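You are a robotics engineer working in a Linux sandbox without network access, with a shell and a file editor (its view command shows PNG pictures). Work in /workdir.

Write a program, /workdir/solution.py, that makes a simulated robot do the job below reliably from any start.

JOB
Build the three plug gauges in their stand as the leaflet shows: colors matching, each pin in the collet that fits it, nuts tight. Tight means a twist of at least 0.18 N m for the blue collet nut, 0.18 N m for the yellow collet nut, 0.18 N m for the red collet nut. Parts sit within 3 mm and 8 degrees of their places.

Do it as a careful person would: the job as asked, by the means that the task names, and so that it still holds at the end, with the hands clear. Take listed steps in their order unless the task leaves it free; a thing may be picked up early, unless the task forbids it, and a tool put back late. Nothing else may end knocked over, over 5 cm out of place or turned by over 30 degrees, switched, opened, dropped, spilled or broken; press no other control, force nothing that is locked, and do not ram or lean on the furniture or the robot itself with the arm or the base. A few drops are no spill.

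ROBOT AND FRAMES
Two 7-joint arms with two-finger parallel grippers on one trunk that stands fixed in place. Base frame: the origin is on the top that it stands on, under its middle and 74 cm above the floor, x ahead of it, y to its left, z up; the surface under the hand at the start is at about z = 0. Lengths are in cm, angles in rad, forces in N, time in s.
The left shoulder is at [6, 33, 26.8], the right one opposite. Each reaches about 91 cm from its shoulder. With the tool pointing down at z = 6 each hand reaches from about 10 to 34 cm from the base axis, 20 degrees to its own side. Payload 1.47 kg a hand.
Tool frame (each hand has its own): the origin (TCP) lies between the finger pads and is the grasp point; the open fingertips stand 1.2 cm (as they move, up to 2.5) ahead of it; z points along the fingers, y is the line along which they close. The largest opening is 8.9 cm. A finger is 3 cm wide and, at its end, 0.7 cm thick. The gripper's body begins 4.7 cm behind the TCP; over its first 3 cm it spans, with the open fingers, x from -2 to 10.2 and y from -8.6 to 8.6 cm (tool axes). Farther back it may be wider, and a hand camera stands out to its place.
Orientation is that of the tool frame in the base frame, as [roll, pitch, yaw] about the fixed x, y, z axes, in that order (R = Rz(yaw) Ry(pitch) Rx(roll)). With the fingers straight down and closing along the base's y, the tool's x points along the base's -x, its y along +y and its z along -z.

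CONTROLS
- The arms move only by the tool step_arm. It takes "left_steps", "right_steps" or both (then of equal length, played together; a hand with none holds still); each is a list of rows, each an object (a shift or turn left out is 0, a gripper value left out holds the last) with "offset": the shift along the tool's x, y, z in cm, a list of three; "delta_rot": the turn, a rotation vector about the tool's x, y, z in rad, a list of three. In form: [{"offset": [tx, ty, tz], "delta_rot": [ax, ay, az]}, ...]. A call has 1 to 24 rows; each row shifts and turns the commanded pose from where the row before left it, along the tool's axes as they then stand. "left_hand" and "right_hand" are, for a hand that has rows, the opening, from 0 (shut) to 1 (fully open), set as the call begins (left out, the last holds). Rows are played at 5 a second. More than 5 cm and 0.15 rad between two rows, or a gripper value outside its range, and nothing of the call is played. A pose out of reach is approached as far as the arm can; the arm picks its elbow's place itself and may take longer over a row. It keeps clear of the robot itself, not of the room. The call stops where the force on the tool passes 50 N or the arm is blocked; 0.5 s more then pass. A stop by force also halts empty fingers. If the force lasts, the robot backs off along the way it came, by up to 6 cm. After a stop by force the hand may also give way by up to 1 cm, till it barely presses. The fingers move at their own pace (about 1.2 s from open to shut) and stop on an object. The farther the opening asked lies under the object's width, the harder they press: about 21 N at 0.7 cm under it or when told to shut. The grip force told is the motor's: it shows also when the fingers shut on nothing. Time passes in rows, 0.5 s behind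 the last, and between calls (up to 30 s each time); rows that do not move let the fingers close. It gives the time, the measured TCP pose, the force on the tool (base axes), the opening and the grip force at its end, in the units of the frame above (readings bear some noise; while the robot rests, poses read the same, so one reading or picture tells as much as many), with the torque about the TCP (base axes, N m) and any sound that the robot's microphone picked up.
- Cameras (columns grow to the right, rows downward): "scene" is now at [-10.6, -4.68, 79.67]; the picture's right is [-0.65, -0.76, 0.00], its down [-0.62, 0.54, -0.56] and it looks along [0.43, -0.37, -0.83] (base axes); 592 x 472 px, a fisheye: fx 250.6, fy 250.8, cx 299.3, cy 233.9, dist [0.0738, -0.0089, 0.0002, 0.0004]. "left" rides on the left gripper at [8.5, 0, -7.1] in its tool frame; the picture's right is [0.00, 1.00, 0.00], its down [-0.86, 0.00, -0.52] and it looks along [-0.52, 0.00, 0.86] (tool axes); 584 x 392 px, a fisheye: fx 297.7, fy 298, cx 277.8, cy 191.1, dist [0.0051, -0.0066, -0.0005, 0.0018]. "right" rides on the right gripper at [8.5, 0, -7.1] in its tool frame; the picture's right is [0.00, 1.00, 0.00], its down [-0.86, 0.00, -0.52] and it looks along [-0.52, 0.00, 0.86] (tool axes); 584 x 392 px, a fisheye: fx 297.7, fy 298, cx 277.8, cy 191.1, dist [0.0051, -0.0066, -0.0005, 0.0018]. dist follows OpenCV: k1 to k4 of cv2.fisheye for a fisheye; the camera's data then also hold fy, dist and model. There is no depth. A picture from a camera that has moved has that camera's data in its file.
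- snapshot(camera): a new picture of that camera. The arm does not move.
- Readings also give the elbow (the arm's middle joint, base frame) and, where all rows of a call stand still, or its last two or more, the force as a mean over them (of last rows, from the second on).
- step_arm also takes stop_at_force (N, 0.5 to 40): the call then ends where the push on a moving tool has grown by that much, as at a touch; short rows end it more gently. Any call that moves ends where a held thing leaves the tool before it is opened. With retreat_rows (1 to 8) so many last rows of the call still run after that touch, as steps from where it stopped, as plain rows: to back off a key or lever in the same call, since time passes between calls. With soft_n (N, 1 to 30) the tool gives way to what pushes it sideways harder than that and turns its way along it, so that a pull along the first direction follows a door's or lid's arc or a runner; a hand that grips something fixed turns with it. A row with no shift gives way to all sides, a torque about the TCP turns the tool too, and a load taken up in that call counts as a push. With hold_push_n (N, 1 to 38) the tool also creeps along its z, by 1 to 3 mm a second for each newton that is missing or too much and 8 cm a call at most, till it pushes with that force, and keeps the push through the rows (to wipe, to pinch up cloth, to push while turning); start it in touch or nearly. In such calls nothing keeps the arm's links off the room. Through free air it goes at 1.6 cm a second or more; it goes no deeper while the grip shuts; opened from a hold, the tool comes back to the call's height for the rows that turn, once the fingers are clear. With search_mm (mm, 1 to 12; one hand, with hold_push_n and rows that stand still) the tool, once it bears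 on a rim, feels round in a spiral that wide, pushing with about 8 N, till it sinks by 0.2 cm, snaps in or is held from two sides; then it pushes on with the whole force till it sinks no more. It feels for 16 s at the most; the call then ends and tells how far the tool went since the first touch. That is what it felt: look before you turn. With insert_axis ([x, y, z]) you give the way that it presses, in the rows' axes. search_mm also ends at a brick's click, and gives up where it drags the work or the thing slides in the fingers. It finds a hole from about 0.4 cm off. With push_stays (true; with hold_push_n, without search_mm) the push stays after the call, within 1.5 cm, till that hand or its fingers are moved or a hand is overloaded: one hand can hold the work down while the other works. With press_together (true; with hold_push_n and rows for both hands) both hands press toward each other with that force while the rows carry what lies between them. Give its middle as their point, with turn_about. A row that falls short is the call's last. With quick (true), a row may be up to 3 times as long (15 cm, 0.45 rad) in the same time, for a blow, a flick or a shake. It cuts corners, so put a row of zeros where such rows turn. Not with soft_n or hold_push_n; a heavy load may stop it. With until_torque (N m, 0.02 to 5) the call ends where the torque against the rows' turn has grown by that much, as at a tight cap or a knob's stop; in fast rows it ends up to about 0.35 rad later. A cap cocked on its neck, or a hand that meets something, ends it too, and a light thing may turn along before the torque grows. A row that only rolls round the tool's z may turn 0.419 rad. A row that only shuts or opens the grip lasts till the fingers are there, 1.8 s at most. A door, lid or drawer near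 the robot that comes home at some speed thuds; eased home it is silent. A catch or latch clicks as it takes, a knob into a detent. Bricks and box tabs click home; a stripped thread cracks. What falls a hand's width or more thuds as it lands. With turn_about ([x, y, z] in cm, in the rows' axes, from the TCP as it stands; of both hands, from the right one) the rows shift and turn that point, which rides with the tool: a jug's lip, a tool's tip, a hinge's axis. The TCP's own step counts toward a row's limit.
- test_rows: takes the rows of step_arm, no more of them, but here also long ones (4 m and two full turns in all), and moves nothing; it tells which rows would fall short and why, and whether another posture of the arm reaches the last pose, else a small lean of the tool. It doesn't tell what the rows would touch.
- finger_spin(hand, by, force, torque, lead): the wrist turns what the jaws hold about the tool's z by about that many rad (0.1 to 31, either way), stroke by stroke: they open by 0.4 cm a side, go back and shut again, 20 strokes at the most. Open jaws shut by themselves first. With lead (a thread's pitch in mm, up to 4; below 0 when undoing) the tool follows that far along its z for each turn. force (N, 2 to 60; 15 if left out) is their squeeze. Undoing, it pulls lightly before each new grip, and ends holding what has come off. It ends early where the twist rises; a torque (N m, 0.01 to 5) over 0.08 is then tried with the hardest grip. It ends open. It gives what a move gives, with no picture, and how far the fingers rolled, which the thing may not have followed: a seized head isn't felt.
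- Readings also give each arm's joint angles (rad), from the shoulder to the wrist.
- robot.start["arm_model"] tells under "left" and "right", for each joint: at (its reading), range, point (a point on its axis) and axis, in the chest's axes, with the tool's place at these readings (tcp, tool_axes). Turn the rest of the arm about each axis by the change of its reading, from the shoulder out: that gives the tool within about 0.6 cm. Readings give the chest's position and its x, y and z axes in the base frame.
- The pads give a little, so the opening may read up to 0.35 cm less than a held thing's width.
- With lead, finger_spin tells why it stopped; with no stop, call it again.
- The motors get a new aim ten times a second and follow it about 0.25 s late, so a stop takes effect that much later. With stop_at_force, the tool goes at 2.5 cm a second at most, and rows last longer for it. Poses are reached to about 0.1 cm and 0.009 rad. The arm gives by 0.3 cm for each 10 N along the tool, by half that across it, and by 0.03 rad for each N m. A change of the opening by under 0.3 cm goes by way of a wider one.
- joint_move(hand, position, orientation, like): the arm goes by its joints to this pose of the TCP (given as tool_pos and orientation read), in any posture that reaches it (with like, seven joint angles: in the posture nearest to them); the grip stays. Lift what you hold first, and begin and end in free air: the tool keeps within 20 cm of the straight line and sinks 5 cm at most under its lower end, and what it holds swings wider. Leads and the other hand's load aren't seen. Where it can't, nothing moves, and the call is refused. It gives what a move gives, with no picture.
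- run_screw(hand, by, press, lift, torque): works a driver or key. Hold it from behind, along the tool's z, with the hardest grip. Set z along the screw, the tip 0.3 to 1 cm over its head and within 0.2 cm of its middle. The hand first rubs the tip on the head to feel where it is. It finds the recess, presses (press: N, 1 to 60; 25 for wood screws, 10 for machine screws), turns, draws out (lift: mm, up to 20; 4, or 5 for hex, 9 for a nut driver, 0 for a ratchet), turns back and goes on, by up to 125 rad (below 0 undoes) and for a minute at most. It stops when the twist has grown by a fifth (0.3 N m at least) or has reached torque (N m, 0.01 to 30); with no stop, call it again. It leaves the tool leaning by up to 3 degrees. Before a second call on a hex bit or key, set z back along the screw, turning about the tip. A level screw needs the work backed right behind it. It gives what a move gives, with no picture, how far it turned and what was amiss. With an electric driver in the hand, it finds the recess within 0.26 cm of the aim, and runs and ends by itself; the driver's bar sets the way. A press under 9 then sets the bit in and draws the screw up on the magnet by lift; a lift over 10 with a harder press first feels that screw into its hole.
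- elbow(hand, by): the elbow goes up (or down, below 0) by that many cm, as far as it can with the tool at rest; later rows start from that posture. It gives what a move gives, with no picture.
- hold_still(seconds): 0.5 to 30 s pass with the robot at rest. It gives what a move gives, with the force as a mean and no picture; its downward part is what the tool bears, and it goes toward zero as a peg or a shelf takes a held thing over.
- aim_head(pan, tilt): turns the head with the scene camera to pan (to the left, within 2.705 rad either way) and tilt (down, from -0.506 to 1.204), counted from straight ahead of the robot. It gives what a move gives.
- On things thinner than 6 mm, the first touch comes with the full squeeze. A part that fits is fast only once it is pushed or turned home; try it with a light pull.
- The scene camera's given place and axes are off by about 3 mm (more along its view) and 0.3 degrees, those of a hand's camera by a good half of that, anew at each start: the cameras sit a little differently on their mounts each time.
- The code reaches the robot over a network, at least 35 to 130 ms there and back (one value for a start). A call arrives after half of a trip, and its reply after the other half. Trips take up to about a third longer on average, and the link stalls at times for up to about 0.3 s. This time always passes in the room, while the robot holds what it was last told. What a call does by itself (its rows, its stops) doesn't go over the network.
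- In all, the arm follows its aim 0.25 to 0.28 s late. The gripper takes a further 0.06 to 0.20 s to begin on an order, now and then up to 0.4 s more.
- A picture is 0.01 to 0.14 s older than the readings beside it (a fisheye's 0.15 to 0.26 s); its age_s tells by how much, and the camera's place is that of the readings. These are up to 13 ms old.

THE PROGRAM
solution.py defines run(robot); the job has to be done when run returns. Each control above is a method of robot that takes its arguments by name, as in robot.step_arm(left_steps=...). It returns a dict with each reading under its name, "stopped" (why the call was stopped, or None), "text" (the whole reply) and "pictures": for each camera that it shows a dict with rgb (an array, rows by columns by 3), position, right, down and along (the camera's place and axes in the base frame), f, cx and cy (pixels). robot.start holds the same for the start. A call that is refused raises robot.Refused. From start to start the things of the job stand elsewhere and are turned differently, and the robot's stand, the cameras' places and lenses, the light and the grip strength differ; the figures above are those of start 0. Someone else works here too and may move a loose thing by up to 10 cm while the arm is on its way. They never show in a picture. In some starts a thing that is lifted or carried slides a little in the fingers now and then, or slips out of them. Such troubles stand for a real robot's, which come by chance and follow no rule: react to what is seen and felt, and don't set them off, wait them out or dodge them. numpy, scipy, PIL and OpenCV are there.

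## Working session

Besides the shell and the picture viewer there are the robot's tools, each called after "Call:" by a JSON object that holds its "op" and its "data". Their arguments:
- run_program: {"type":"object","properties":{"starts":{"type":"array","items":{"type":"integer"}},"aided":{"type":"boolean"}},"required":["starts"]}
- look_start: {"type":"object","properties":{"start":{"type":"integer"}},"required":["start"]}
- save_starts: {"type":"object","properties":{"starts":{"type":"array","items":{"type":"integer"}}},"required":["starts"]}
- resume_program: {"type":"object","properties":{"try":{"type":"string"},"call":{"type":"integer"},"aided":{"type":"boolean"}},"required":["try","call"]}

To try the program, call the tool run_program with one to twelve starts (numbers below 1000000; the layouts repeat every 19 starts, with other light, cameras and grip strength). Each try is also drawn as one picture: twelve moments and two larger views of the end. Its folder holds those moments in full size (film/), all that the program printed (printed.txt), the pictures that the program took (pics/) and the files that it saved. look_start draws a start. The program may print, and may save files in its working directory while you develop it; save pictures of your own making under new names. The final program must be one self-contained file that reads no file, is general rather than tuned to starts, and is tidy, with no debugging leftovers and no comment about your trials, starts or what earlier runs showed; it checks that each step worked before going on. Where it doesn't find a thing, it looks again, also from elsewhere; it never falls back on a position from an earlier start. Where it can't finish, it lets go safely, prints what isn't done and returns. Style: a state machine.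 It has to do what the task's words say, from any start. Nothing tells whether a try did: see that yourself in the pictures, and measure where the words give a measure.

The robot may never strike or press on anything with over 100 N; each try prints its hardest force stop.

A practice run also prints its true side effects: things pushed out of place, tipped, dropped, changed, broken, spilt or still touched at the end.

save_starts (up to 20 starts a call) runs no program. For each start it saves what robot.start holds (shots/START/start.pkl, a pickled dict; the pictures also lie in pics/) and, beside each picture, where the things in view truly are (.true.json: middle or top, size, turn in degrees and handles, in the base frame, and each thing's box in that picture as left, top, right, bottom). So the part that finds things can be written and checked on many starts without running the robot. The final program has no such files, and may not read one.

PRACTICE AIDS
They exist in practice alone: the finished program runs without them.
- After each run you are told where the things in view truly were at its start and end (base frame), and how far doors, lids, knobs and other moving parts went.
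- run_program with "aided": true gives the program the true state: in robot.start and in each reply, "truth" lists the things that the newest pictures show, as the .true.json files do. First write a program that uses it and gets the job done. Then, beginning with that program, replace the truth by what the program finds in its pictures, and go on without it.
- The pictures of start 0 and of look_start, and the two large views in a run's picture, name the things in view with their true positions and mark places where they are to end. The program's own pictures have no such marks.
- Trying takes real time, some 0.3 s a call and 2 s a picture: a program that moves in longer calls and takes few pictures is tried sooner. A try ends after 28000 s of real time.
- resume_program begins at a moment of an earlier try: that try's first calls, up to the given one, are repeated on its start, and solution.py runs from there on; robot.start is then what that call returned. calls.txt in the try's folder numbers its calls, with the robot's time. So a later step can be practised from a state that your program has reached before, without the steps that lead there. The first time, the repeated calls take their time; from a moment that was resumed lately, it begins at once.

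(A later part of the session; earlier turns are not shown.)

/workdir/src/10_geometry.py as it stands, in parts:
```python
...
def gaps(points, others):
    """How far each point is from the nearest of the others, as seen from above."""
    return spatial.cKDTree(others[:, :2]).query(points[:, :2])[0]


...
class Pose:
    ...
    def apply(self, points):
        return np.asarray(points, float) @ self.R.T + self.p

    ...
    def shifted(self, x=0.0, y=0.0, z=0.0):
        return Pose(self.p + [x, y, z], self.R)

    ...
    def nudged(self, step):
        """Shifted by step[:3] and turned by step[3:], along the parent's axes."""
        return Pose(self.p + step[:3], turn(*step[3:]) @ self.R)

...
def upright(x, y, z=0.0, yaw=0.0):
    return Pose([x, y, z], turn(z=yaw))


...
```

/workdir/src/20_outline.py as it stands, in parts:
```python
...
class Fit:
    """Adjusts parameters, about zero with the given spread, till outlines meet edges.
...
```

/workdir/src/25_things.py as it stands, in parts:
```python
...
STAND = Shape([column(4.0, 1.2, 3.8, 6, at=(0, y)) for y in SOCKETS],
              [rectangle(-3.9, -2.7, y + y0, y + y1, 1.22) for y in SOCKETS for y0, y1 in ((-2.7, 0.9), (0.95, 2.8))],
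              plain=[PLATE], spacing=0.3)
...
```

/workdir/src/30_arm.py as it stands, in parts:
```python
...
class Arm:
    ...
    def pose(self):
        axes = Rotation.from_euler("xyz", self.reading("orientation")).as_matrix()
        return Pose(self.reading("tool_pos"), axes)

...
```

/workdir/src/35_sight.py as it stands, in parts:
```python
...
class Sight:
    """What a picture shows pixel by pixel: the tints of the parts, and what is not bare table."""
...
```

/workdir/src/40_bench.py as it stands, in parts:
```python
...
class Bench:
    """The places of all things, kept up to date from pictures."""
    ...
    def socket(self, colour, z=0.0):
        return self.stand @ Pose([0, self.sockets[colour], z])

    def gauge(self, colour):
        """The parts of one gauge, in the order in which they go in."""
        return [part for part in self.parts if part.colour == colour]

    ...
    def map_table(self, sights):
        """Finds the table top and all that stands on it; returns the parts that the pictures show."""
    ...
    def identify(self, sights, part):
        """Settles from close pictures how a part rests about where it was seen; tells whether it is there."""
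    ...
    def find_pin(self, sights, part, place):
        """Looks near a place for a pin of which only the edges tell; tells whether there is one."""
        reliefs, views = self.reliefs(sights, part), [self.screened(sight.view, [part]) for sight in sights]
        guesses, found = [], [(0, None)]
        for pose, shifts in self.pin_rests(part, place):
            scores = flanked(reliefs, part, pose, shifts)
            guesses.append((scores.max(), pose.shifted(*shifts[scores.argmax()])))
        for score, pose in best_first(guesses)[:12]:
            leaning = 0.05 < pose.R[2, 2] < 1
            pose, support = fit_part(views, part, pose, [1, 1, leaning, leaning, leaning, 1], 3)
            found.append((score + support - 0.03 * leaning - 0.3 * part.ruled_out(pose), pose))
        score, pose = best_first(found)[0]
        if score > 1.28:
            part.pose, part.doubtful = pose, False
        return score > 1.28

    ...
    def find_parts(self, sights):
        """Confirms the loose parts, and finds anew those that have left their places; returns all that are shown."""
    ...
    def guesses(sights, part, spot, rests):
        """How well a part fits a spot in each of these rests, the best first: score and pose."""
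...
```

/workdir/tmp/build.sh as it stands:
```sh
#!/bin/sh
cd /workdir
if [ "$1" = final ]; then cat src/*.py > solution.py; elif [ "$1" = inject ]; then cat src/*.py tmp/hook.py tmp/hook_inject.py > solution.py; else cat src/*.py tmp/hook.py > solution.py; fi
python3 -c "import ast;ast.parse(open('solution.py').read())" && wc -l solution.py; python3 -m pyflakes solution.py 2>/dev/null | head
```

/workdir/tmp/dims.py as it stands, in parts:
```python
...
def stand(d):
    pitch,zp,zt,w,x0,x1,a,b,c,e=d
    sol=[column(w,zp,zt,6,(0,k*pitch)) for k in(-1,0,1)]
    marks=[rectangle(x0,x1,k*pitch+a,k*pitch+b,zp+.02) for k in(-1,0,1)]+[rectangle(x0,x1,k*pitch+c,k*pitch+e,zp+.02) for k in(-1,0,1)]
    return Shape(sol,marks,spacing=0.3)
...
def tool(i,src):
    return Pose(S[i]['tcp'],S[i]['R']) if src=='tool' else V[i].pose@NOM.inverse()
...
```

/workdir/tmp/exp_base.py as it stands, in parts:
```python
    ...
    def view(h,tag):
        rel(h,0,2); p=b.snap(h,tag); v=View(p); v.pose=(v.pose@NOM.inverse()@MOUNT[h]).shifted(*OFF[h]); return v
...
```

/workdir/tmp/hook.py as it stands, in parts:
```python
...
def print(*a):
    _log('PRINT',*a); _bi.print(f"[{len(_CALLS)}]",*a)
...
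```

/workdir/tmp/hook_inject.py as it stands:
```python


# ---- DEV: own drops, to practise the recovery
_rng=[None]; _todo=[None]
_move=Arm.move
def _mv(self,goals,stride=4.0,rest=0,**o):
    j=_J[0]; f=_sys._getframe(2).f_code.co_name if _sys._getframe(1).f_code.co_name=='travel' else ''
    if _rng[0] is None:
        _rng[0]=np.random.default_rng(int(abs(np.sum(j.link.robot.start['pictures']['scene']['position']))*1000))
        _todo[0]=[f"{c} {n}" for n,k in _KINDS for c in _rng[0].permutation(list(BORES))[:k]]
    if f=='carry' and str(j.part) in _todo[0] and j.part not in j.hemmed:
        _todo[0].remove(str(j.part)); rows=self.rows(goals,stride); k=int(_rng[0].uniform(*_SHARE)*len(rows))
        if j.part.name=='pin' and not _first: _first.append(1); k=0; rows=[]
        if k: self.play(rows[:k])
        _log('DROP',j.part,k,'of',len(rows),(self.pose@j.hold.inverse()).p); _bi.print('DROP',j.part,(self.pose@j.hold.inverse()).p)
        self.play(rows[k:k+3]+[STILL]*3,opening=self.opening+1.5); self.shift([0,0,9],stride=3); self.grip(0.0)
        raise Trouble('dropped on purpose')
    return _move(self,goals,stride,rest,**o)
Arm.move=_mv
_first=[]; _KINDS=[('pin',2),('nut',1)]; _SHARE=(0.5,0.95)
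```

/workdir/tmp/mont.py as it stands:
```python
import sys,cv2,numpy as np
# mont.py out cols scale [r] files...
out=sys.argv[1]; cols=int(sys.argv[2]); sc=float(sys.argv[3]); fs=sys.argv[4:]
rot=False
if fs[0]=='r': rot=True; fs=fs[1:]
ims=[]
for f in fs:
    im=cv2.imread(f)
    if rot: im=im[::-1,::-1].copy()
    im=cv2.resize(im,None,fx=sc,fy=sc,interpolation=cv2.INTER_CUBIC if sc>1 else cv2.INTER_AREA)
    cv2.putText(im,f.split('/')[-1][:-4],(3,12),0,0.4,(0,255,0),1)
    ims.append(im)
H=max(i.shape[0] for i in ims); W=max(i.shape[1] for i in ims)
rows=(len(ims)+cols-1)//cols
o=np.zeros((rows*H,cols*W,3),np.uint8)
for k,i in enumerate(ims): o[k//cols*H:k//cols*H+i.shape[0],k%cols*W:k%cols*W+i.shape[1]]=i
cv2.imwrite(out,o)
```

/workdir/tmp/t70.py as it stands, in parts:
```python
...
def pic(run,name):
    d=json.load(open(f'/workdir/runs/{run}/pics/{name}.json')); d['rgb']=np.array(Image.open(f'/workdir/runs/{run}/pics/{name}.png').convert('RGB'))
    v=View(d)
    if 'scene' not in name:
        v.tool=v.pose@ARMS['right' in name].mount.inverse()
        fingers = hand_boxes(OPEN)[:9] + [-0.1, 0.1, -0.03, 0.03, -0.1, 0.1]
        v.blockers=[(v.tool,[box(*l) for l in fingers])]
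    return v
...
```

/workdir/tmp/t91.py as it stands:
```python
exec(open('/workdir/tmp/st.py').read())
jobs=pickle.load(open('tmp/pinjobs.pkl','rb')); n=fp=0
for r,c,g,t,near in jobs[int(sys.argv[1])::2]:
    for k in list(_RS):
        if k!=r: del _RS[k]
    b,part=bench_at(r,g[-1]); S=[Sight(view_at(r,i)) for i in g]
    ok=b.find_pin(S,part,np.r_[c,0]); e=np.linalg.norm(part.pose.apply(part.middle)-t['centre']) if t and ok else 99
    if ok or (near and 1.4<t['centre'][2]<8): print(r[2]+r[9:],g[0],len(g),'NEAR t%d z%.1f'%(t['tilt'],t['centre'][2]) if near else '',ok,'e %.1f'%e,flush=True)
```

View /workdir/tmp/m.png

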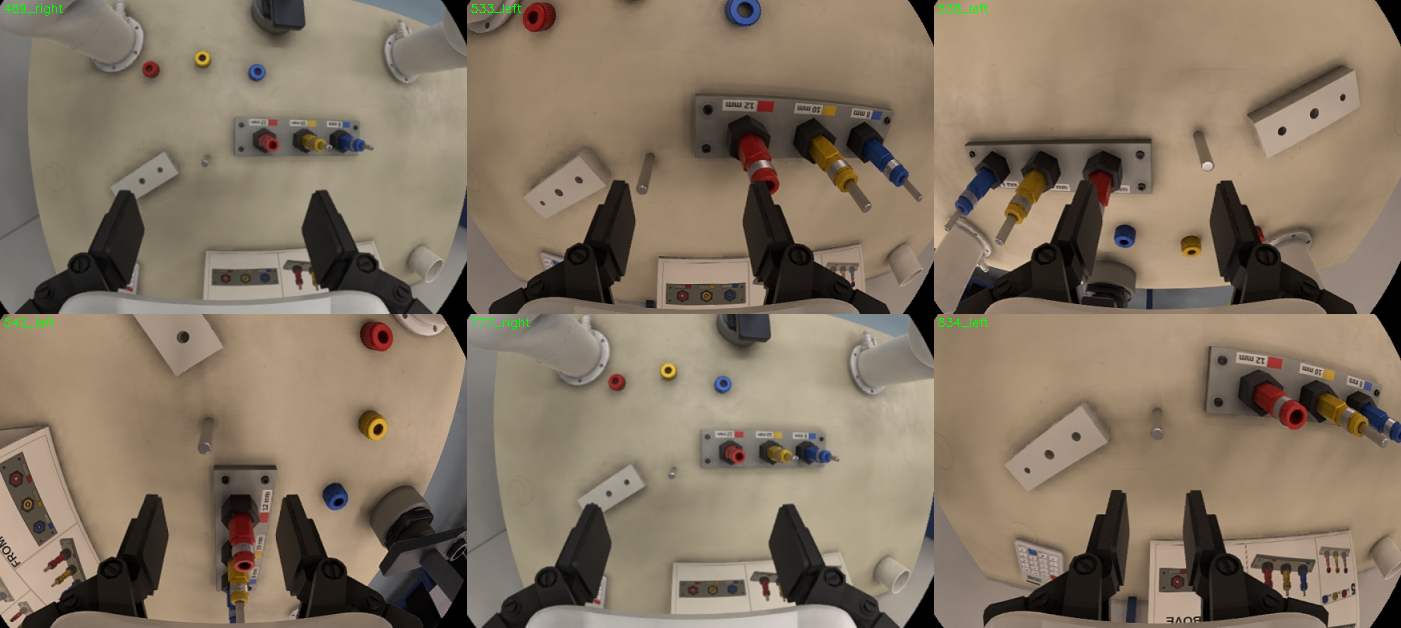

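```bash
cd /workdir && cat > tmp/t103.py <<'E'
__name__='x'
exec(open('/workdir/tmp/t70.py').read())
run='031_start156'
b=Bench([np.array([6.,33]),np.array([6.,-33])])
import os
names=sorted({f[:-4] for f in os.listdir(f'runs/{run}/pics') if f.endswith('.png') and not f.startswith('000')},key=lambda n:int(n.split('_')[0]))
b.map_table([Sight(pic(run,n)) for n in names[:5]])
print(b.stand.p,b.block.p,b.holes)
b.stand=upright(26.5,5,0,b.stand.yaw)
for p in b.parts:
    if p.name!='nut': p.seated=True; p.doubtful=False; p.pose=b.socket(p.colour,p.seat)
pin=b.gauge('red')[2]; b.holes={}
def reset(): pin.seated=False; pin.pose=None; pin.doubtful=True; pin.vain=[]
def d(): return None if pin.pose is None else (pin.pose.apply(pin.middle).round(2),round(np.degrees(np.arccos(pin.pose.R[2,2]))))
_bf=best_first
for grp in (['475_scene','477_left','479_right','483_left','489_right','495_left','502_right','508_left','514_right','521_left','527_right'],['533_left','538_left','542_left'],['820_left','825_left','829_left']):
    OPEN=8.9 if len(grp)>3 else 6.0
    S=[Sight(pic(run,n)) for n in grp]; reset()
    b.find_parts(S); print(grp[0],'find_parts',d())
    if len(grp)>3: continue
    import sys as _s
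    def best_first(items):
        r=_bf(items); f=_s._getframe(1).f_code.co_name
        if f in('identify','find_pin'): print('    ',f,[(round(float(s),2),None if p is None else (p.apply(pin.middle).round(1).tolist(),round(np.degrees(np.arccos(np.clip(p.R[2,2],-1,1)))))) for s,p in r[:3]])
        return r
    if pin.pose is not None: print('  identify',b.identify(S,pin),d()); 
    reset(); print('  find_pin',b.find_pin(S,pin,np.array([28.5,-9,0])),d())
    best_first=_bf
E
python3 tmp/t103.py 2>&1 | cut -c1-220
```

```text
[26.501  4.999  0.   ] [ 34.406 -26.489   0.   ] {'blue': 4.5, 'yellow': -4.5, 'red': 0.0}
475_scene find_parts None
533_left find_parts None
     find_pin [(0.87, ([30.2, -13.9, 3.2], 0)), (0.64, ([29.4, -2.9, 3.4], 58)), (0.63, ([29.6, -2.0, 1.8], 90))]
     find_pin [(1.77, ([30.2, -13.8, 3.2], 0)), (0.95, ([29.5, -2.8, 3.4], 58)), (0.93, ([29.5, -2.4, 3.2], 63))]
  find_pin True (array([ 30.21, -13.76,   3.18]), 0)
820_left find_parts None
     find_pin [(0.93, ([30.2, -13.7, 3.2], 0)), (0.65, ([29.6, -2.0, 1.8], 90)), (0.64, ([29.5, -2.0, 1.8], 90))]
     find_pin [(1.85, ([30.2, -13.8, 3.2], 0)), (1.04, ([28.8, -2.3, 4.4], 8)), (0.97, ([29.4, -2.0, 1.8], 90))]
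  find_pin True (array([ 30.24, -13.75,   3.18]), 0)
```

```bash
cd /workdir && cat > tmp/t104.py <<'E'
src=open('/workdir/tmp/t103.py').read()
exec(src[:src.index('for grp in')])
for sv,grp in ((['475_scene','477_left','479_right','483_left','489_right','495_left','502_right','508_left','514_right','521_left','527_right'],['533_left','538_left','542_left']),
               (['763_scene','765_left','767_right','771_left','777_right','783_left','789_right','795_left','802_right','808_left','814_right'],['820_left','825_left','829_left'])):
    OPEN=8.9; S=[Sight(pic(run,n)) for n in sv]; reset()
    for k in (5,7,9,11):
        b.map_table(S[:k]); print(k,d(),'clutter gap %.1f'%gaps(np.array([[30.2,-13.8,0]]),b.clutter)[0],'block',b.block.p.round(1),b.holes,[str(p) for p in b.parts if p.doubtful])
    OPEN=6.0; S=[Sight(pic(run,n)) for n in grp]
    print('views',[np.round(s.view.tool.p,1) for s in S])
    b.find_parts(S); print(' find_parts',d())
    print('  find_pin',b.find_pin(S,pin,np.array([28.5,-9,0])),d())
E
python3 tmp/t104.py 2>&1 | cut -c1-220
```

```text
[26.501  4.999  0.   ] [ 34.406 -26.489   0.   ] {'blue': 4.5, 'yellow': -4.5, 'red': 0.0}
5 None clutter gap 28.3 block [ 34.4 -26.5   0. ] {} ['red pin']
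7 None clutter gap 28.3 block [ 34.4 -26.5   0. ] {} ['red pin']
9 None clutter gap 28.3 block [ 34.4 -26.5   0. ] {} ['red pin']
11 None clutter gap 28.3 block [ 34.4 -26.5   0. ] {} ['red pin']
views [array([23.6, -9. , 17.1]), array([33.8, -9.2, 17. ]), array([ 28.7, -14.1,  17. ])]
 find_parts None
  find_pin True (array([ 30.21, -13.76,   3.18]), 0)
5 None clutter gap 27.5 block [ 34.4 -26.5   0. ] {} ['red pin']
7 None clutter gap 28.3 block [ 34.4 -26.5   0. ] {} ['red pin']
9 None clutter gap 28.3 block [ 34.4 -26.5   0. ] {} ['red pin']
11 None clutter gap 28.3 block [ 34.4 -26.5   0. ] {} ['red pin']
views [array([23.6, -9. , 17. ]), array([33.9, -9.1, 17. ]), array([ 28.7, -14.1,  17. ])]
 find_parts None
  find_pin True (array([ 30.24, -13.75,   3.18]), 0)
```

```bash
cd /workdir && awk '($2>=700 && $2<=740) || ($2>=1205 && $2<=1226)' runs/031_start156/calls.txt | tr '\n' ';' | sed 's/ s / /g' | cut -c1-1500; echo; awk '($2>=596 && $2<=622)' runs/031_start156/calls.txt | tr '\n' ';' | sed 's/ s / /g'; cd runs/031_start156/pics && python3 /workdir/tmp/mont.py /workdir/tmp/m.png 3 0.8 551_right.png 555_right.png 560_right.png 820_left.png 825_left.png 829_left.png
```

```text
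481 700.3 test_rows;482 706.0 step_arm;483 707.0 step_arm;484 707.2 snapshot;485 707.4 test_rows;486 712.8 step_arm;487 713.9 step_arm;488 715.0 step_arm;489 715.1 snapshot;490 715.3 test_rows;491 718.7 step_arm;492 719.8 step_arm;493 719.9 snapshot;494 723.4 test_rows;495 728.9 step_arm;496 729.7 step_arm;497 731.0 joint_move;498 731.2 test_rows;499 735.9 step_arm;500 737.1 step_arm;501 737.3 snapshot;502 737.4 test_rows;765 1205.8 step_arm;766 1206.9 step_arm;767 1207.1 snapshot;768 1207.2 test_rows;769 1210.7 step_arm;770 1211.8 step_arm;771 1211.9 snapshot;772 1216.3 test_rows;773 1216.5 test_rows;774 1220.6 step_arm;775 1221.7 step_arm;776 1221.8 snapshot;777 1223.4 step_arm;778 1224.5 step_arm;779 1224.7 snapshot;

414 597.4 step_arm;415 599.2 step_arm;416 600.1 step_arm;417 602.2 step_arm;418 603.3 step_arm;419 603.7 snapshot;420 604.2 test_rows;421 609.1 step_arm;422 610.6 step_arm;423 610.8 test_rows;424 614.5 step_arm;425 615.6 joint_move;426 616.8 aim_head;427 617.9 hold_still;428 618.0 snapshot;429 619.1 step_arm;430 619.3 snapshot;431 620.4 step_arm;432 620.7 snapshot;433 620.9 test_rows;
```

View /workdir/tmp/m.png

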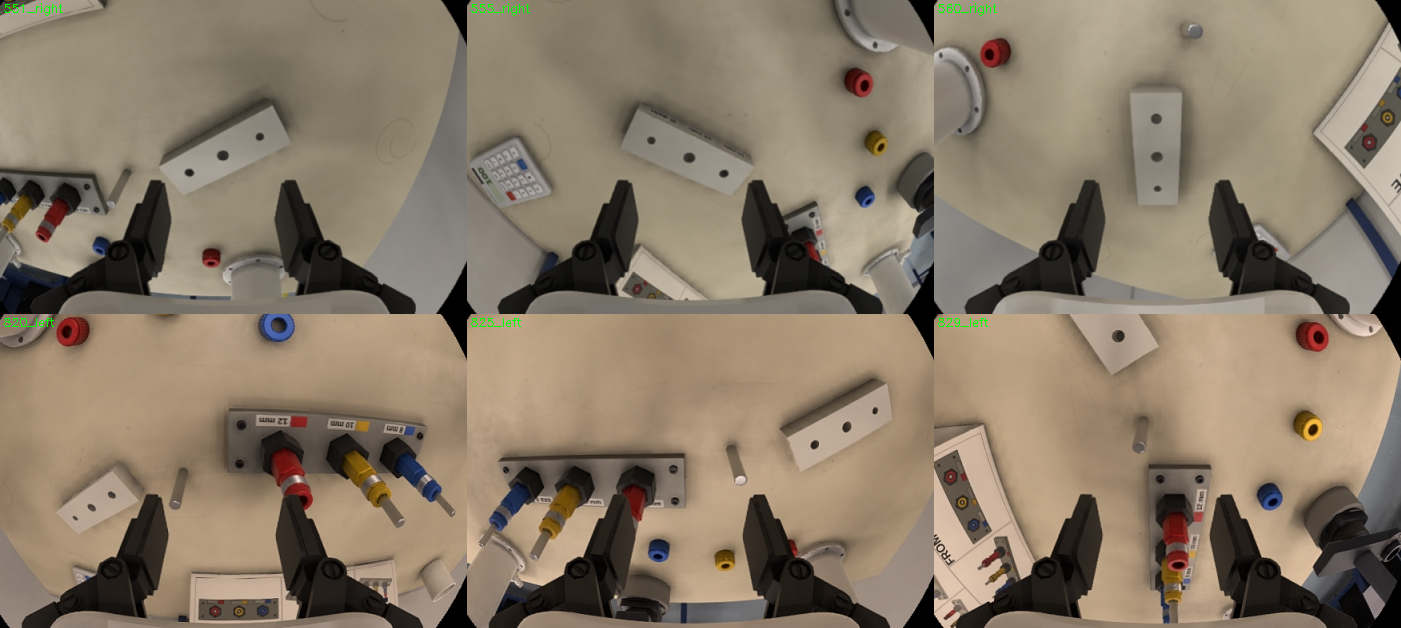

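```bash
cd /workdir && cat > tmp/t105.py <<'E'
src=open('/workdir/tmp/t103.py').read()
exec(src[:src.index('for grp in')])
import sys as _s
rng=np.random.default_rng(0); OPEN=6.0
def best_first(items):
    r=_bf(items); f=_s._getframe(1).f_code.co_name
    if f in('identify','find_pin'): print('    ',f,[(round(float(s),2),None if p is None else (p.apply(pin.middle).round(1).tolist(),round(np.degrees(np.arccos(np.clip(p.R[2,2],-1,1)))))) for s,p in r[:1]],end='')
    return r
# mount calibrated as in the program
V=[pic(run,n) for n in names[5:13] if 'left' in n]; m=ARMS[0].mount
for p in b.parts: p._pose,p.pose=p.pose,None
def arrange(x):
    stand=b.stand.nudged([x[0],x[1],0,0,0,x[2]]); return [(v,v.tool@m.nudged(x[3:]),STAND,stand) for v in V]
fit=Fit(arrange,[1,1,.05]+[.2]*3+[.004]*3,(8,6,5,4,3,2,2)); print(len(V),fit.x.round(3),fit.support)
for p in b.parts: p.pose=p._pose
for k in range(8):
    W=[pic(run,n) for n in ['533_left','538_left','542_left']]
    for v in W: v.pose=(v.tool@m.nudged(fit.x[3:])).nudged(np.r_[rng.normal(0,.08,3),rng.normal(0,.003,3)]*(k>0))
    S=[Sight(v) for v in W]; reset(); b.find_parts(S); print(k,d(),end='')
    print(b.find_pin(S,pin,np.array([28.6,-9,0])+rng.normal(0,.1,3)*[1,1,0]))
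E
python3 tmp/t105.py 2>&1 | cut -c1-220
```

```text
[26.501  4.999  0.   ] [ 34.406 -26.489   0.   ] {'blue': 4.5, 'yellow': -4.5, 'red': 0.0}
4 [ 0.051  0.016  0.006  0.011  0.079 -0.03   0.004 -0.001 -0.   ] 0.9633773575967817
0 None     find_pin [(0.83, ([30.2, -13.6, 3.2], 0))]     find_pin [(1.74, ([30.2, -13.8, 3.2], 0))]True
1 None     find_pin [(0.85, ([30.3, -13.7, 3.2], 0))]     find_pin [(1.73, ([30.3, -13.8, 3.2], 0))]True
2 None     find_pin [(0.86, ([29.4, -2.3, 4.4], 0))]     find_pin [(1.27, ([29.4, -2.5, 4.4], 0))]False
3 None     find_pin [(0.87, ([29.9, -13.6, 3.2], 0))]     find_pin [(1.46, ([30.0, -13.6, 3.2], 0))]True
4 None     find_pin [(0.87, ([30.1, -13.6, 3.2], 0))]     find_pin [(1.61, ([30.2, -13.6, 3.2], 0))]True
5 None     find_pin [(0.91, ([30.2, -13.9, 3.2], 0))]     find_pin [(1.48, ([30.2, -14.0, 3.2], 0))]True
6 None     find_pin [(0.88, ([29.9, -13.8, 3.2], 0))]     find_pin [(1.66, ([30.0, -13.7, 3.2], 0))]True
7 None     find_pin [(0.85, ([30.0, -13.9, 3.2], 0))]     find_pin [(1.63, ([30.0, -13.8, 3.2], 0))]True
```

```bash
cd /workdir && (timeout 500 python3 tmp/t91.py 0 > tmp/o91_0a.txt 2>&1 & timeout 500 python3 tmp/t91.py 1 > tmp/o91_1a.txt 2>&1; wait); cat tmp/o91_0a.txt tmp/o91_1a.txt | wc -l; grep -c True tmp/o91_?a.txt; head -5 tmp/st.py | cut -c1-200
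```

```text
24
tmp/o91_0a.txt:10
tmp/o91_1a.txt:10
exec(open('/workdir/tmp/rl.py').read().split("if __name__")[0])
def tname(p): return {'blue':'thin','yellow':'medium','red':'thick'}[p.colour]+' gauge pin' if p.name=='pin' else {'handle':'%s gauge handle','collet':'%s collet','nut':'%s collet nut'}[p.name]%p.colo
_RS={}
def getrun(r):
    if r not in _RS: R=Run(r); R.states=pickle.load(open(R.dir+'/states.pkl','rb')); _RS[r]=R
```

```bash
cd /workdir && python3 - <<'E'
f='src/40_bench.py'; s=open(f).read()
a='''            guesses.append((scores.max(), pose.shifted(*shifts[scores.argmax()])))
'''
b='''            for _ in range(4 if pose.R[2, 2] == 1 else 1):  # upright, it could stand anywhere
                best = shifts[scores.argmax()]
                guesses.append((scores.max(), pose.shifted(*best)))
                scores[np.linalg.norm(shifts - best, axis=1) < 1.5] = 0
'''
assert s.count(a)==1; open(f,'w').write(s.replace(a,b))
E
python3 tmp/t105.py 2>&1 | cut -c1-150; (timeout 480 python3 tmp/t91.py 0 > tmp/o91_0b.txt 2>&1 & timeout 480 python3 tmp/t91.py 1 > tmp/o91_1b.txt 2>&1; wait); diff tmp/o91_0a.txt tmp/o91_0b.txt; diff tmp/o91_1a.txt tmp/o91_1b.txt; cat tmp/o91_0b.txt tmp/o91_1b.txt | cut -c1-60 | head -60
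```

```text
[26.501  4.999  0.   ] [ 34.406 -26.489   0.   ] {'blue': 4.5, 'yellow': -4.5, 'red': 0.0}
4 [ 0.051  0.016  0.006  0.011  0.079 -0.03   0.004 -0.001 -0.   ] 0.9633773575967817
0 None     find_pin [(0.83, ([30.2, -13.6, 3.2], 0))]     find_pin [(1.74, ([30.2, -13.8, 3.2], 0))]True
1 None     find_pin [(0.85, ([30.3, -13.7, 3.2], 0))]     find_pin [(1.73, ([30.3, -13.8, 3.2], 0))]True
2 None     find_pin [(0.86, ([29.4, -2.3, 4.4], 0))]     find_pin [(1.49, ([30.2, -13.7, 3.2], 0))]True
3 None     find_pin [(0.87, ([29.9, -13.6, 3.2], 0))]     find_pin [(1.46, ([30.0, -13.6, 3.2], 0))]True
4 None     find_pin [(0.87, ([30.1, -13.6, 3.2], 0))]     find_pin [(1.61, ([30.2, -13.6, 3.2], 0))]True
5 None     find_pin [(0.91, ([30.2, -13.9, 3.2], 0))]     find_pin [(1.48, ([30.2, -14.0, 3.2], 0))]True
6 None     find_pin [(0.88, ([29.9, -13.8, 3.2], 0))]     find_pin [(1.66, ([30.0, -13.7, 3.2], 0))]True
7 None     find_pin [(0.85, ([30.0, -13.9, 3.2], 0))]     find_pin [(1.63, ([30.0, -13.8, 3.2], 0))]True
3c3
< 964 631 3 NEAR t0 z3.2 False e 99.0
---
> 964 631 3 NEAR t0 z3.2 True e 0.1
960 704 3 NEAR t0 z3.2 True e 0.1
960 1160 3 NEAR t0 z3.2 True e 0.1
964 644 3 NEAR t0 z3.2 True e 0.1
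972 1584 3 NEAR t0 z5.8 True e 0.0
973 1348 3  True e 0.1
064 479 3 NEAR t0 z3.2 True e 0.0
072 1468 3 NEAR t0 z5.8 True e 0.0
078 632 3 NEAR t0 z3.2 True e 0.1
3116 480 3 NEAR t29 z4.2 True e 0.1
3116 531 3 NEAR t29 z4.2 False e 99.0
3116 768 3 NEAR t29 z4.2 True e 0.1
960 691 3 NEAR t0 z3.2 True e 0.0
960 1375 3 NEAR t0 z3.2 True e 0.0
964 631 3 NEAR t0 z3.2 True e 0.1
964 687 3 NEAR t0 z3.2 False e 99.0
964 914 3 NEAR t0 z3.2 True e 0.1
970 734 3 NEAR t90 z1.6 True e 0.4
972 1508 3 NEAR t0 z5.8 True e 0.0
973 1265 3 NEAR t90 z1.7 True e 0.4
060 610 3 NEAR t0 z3.2 True e 0.0
072 1544 3 NEAR t0 z5.8 True e 0.1
3116 399 3 NEAR t29 z4.2 False e 99.0
3116 605 3 NEAR t29 z4.2 True e 0.0
3116 826 3  True e 0.1
```

```bash
cd /workdir && tmp/build.sh final; cp -r src old/src_v10; cp solution.py old/final_c.py; diff old/final_b.py solution.py; awk 'length>120' solution.py | wc -l
```

```text
2014 solution.py
1169c1169,1172
<             guesses.append((scores.max(), pose.shifted(*shifts[scores.argmax()])))
---
>             for _ in range(4 if pose.R[2, 2] == 1 else 1):  # upright, it could stand anywhere
>                 best = shifts[scores.argmax()]
>                 guesses.append((scores.max(), pose.shifted(*best)))
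>                 scores[np.linalg.norm(shifts - best, axis=1) < 1.5] = 0
0
```

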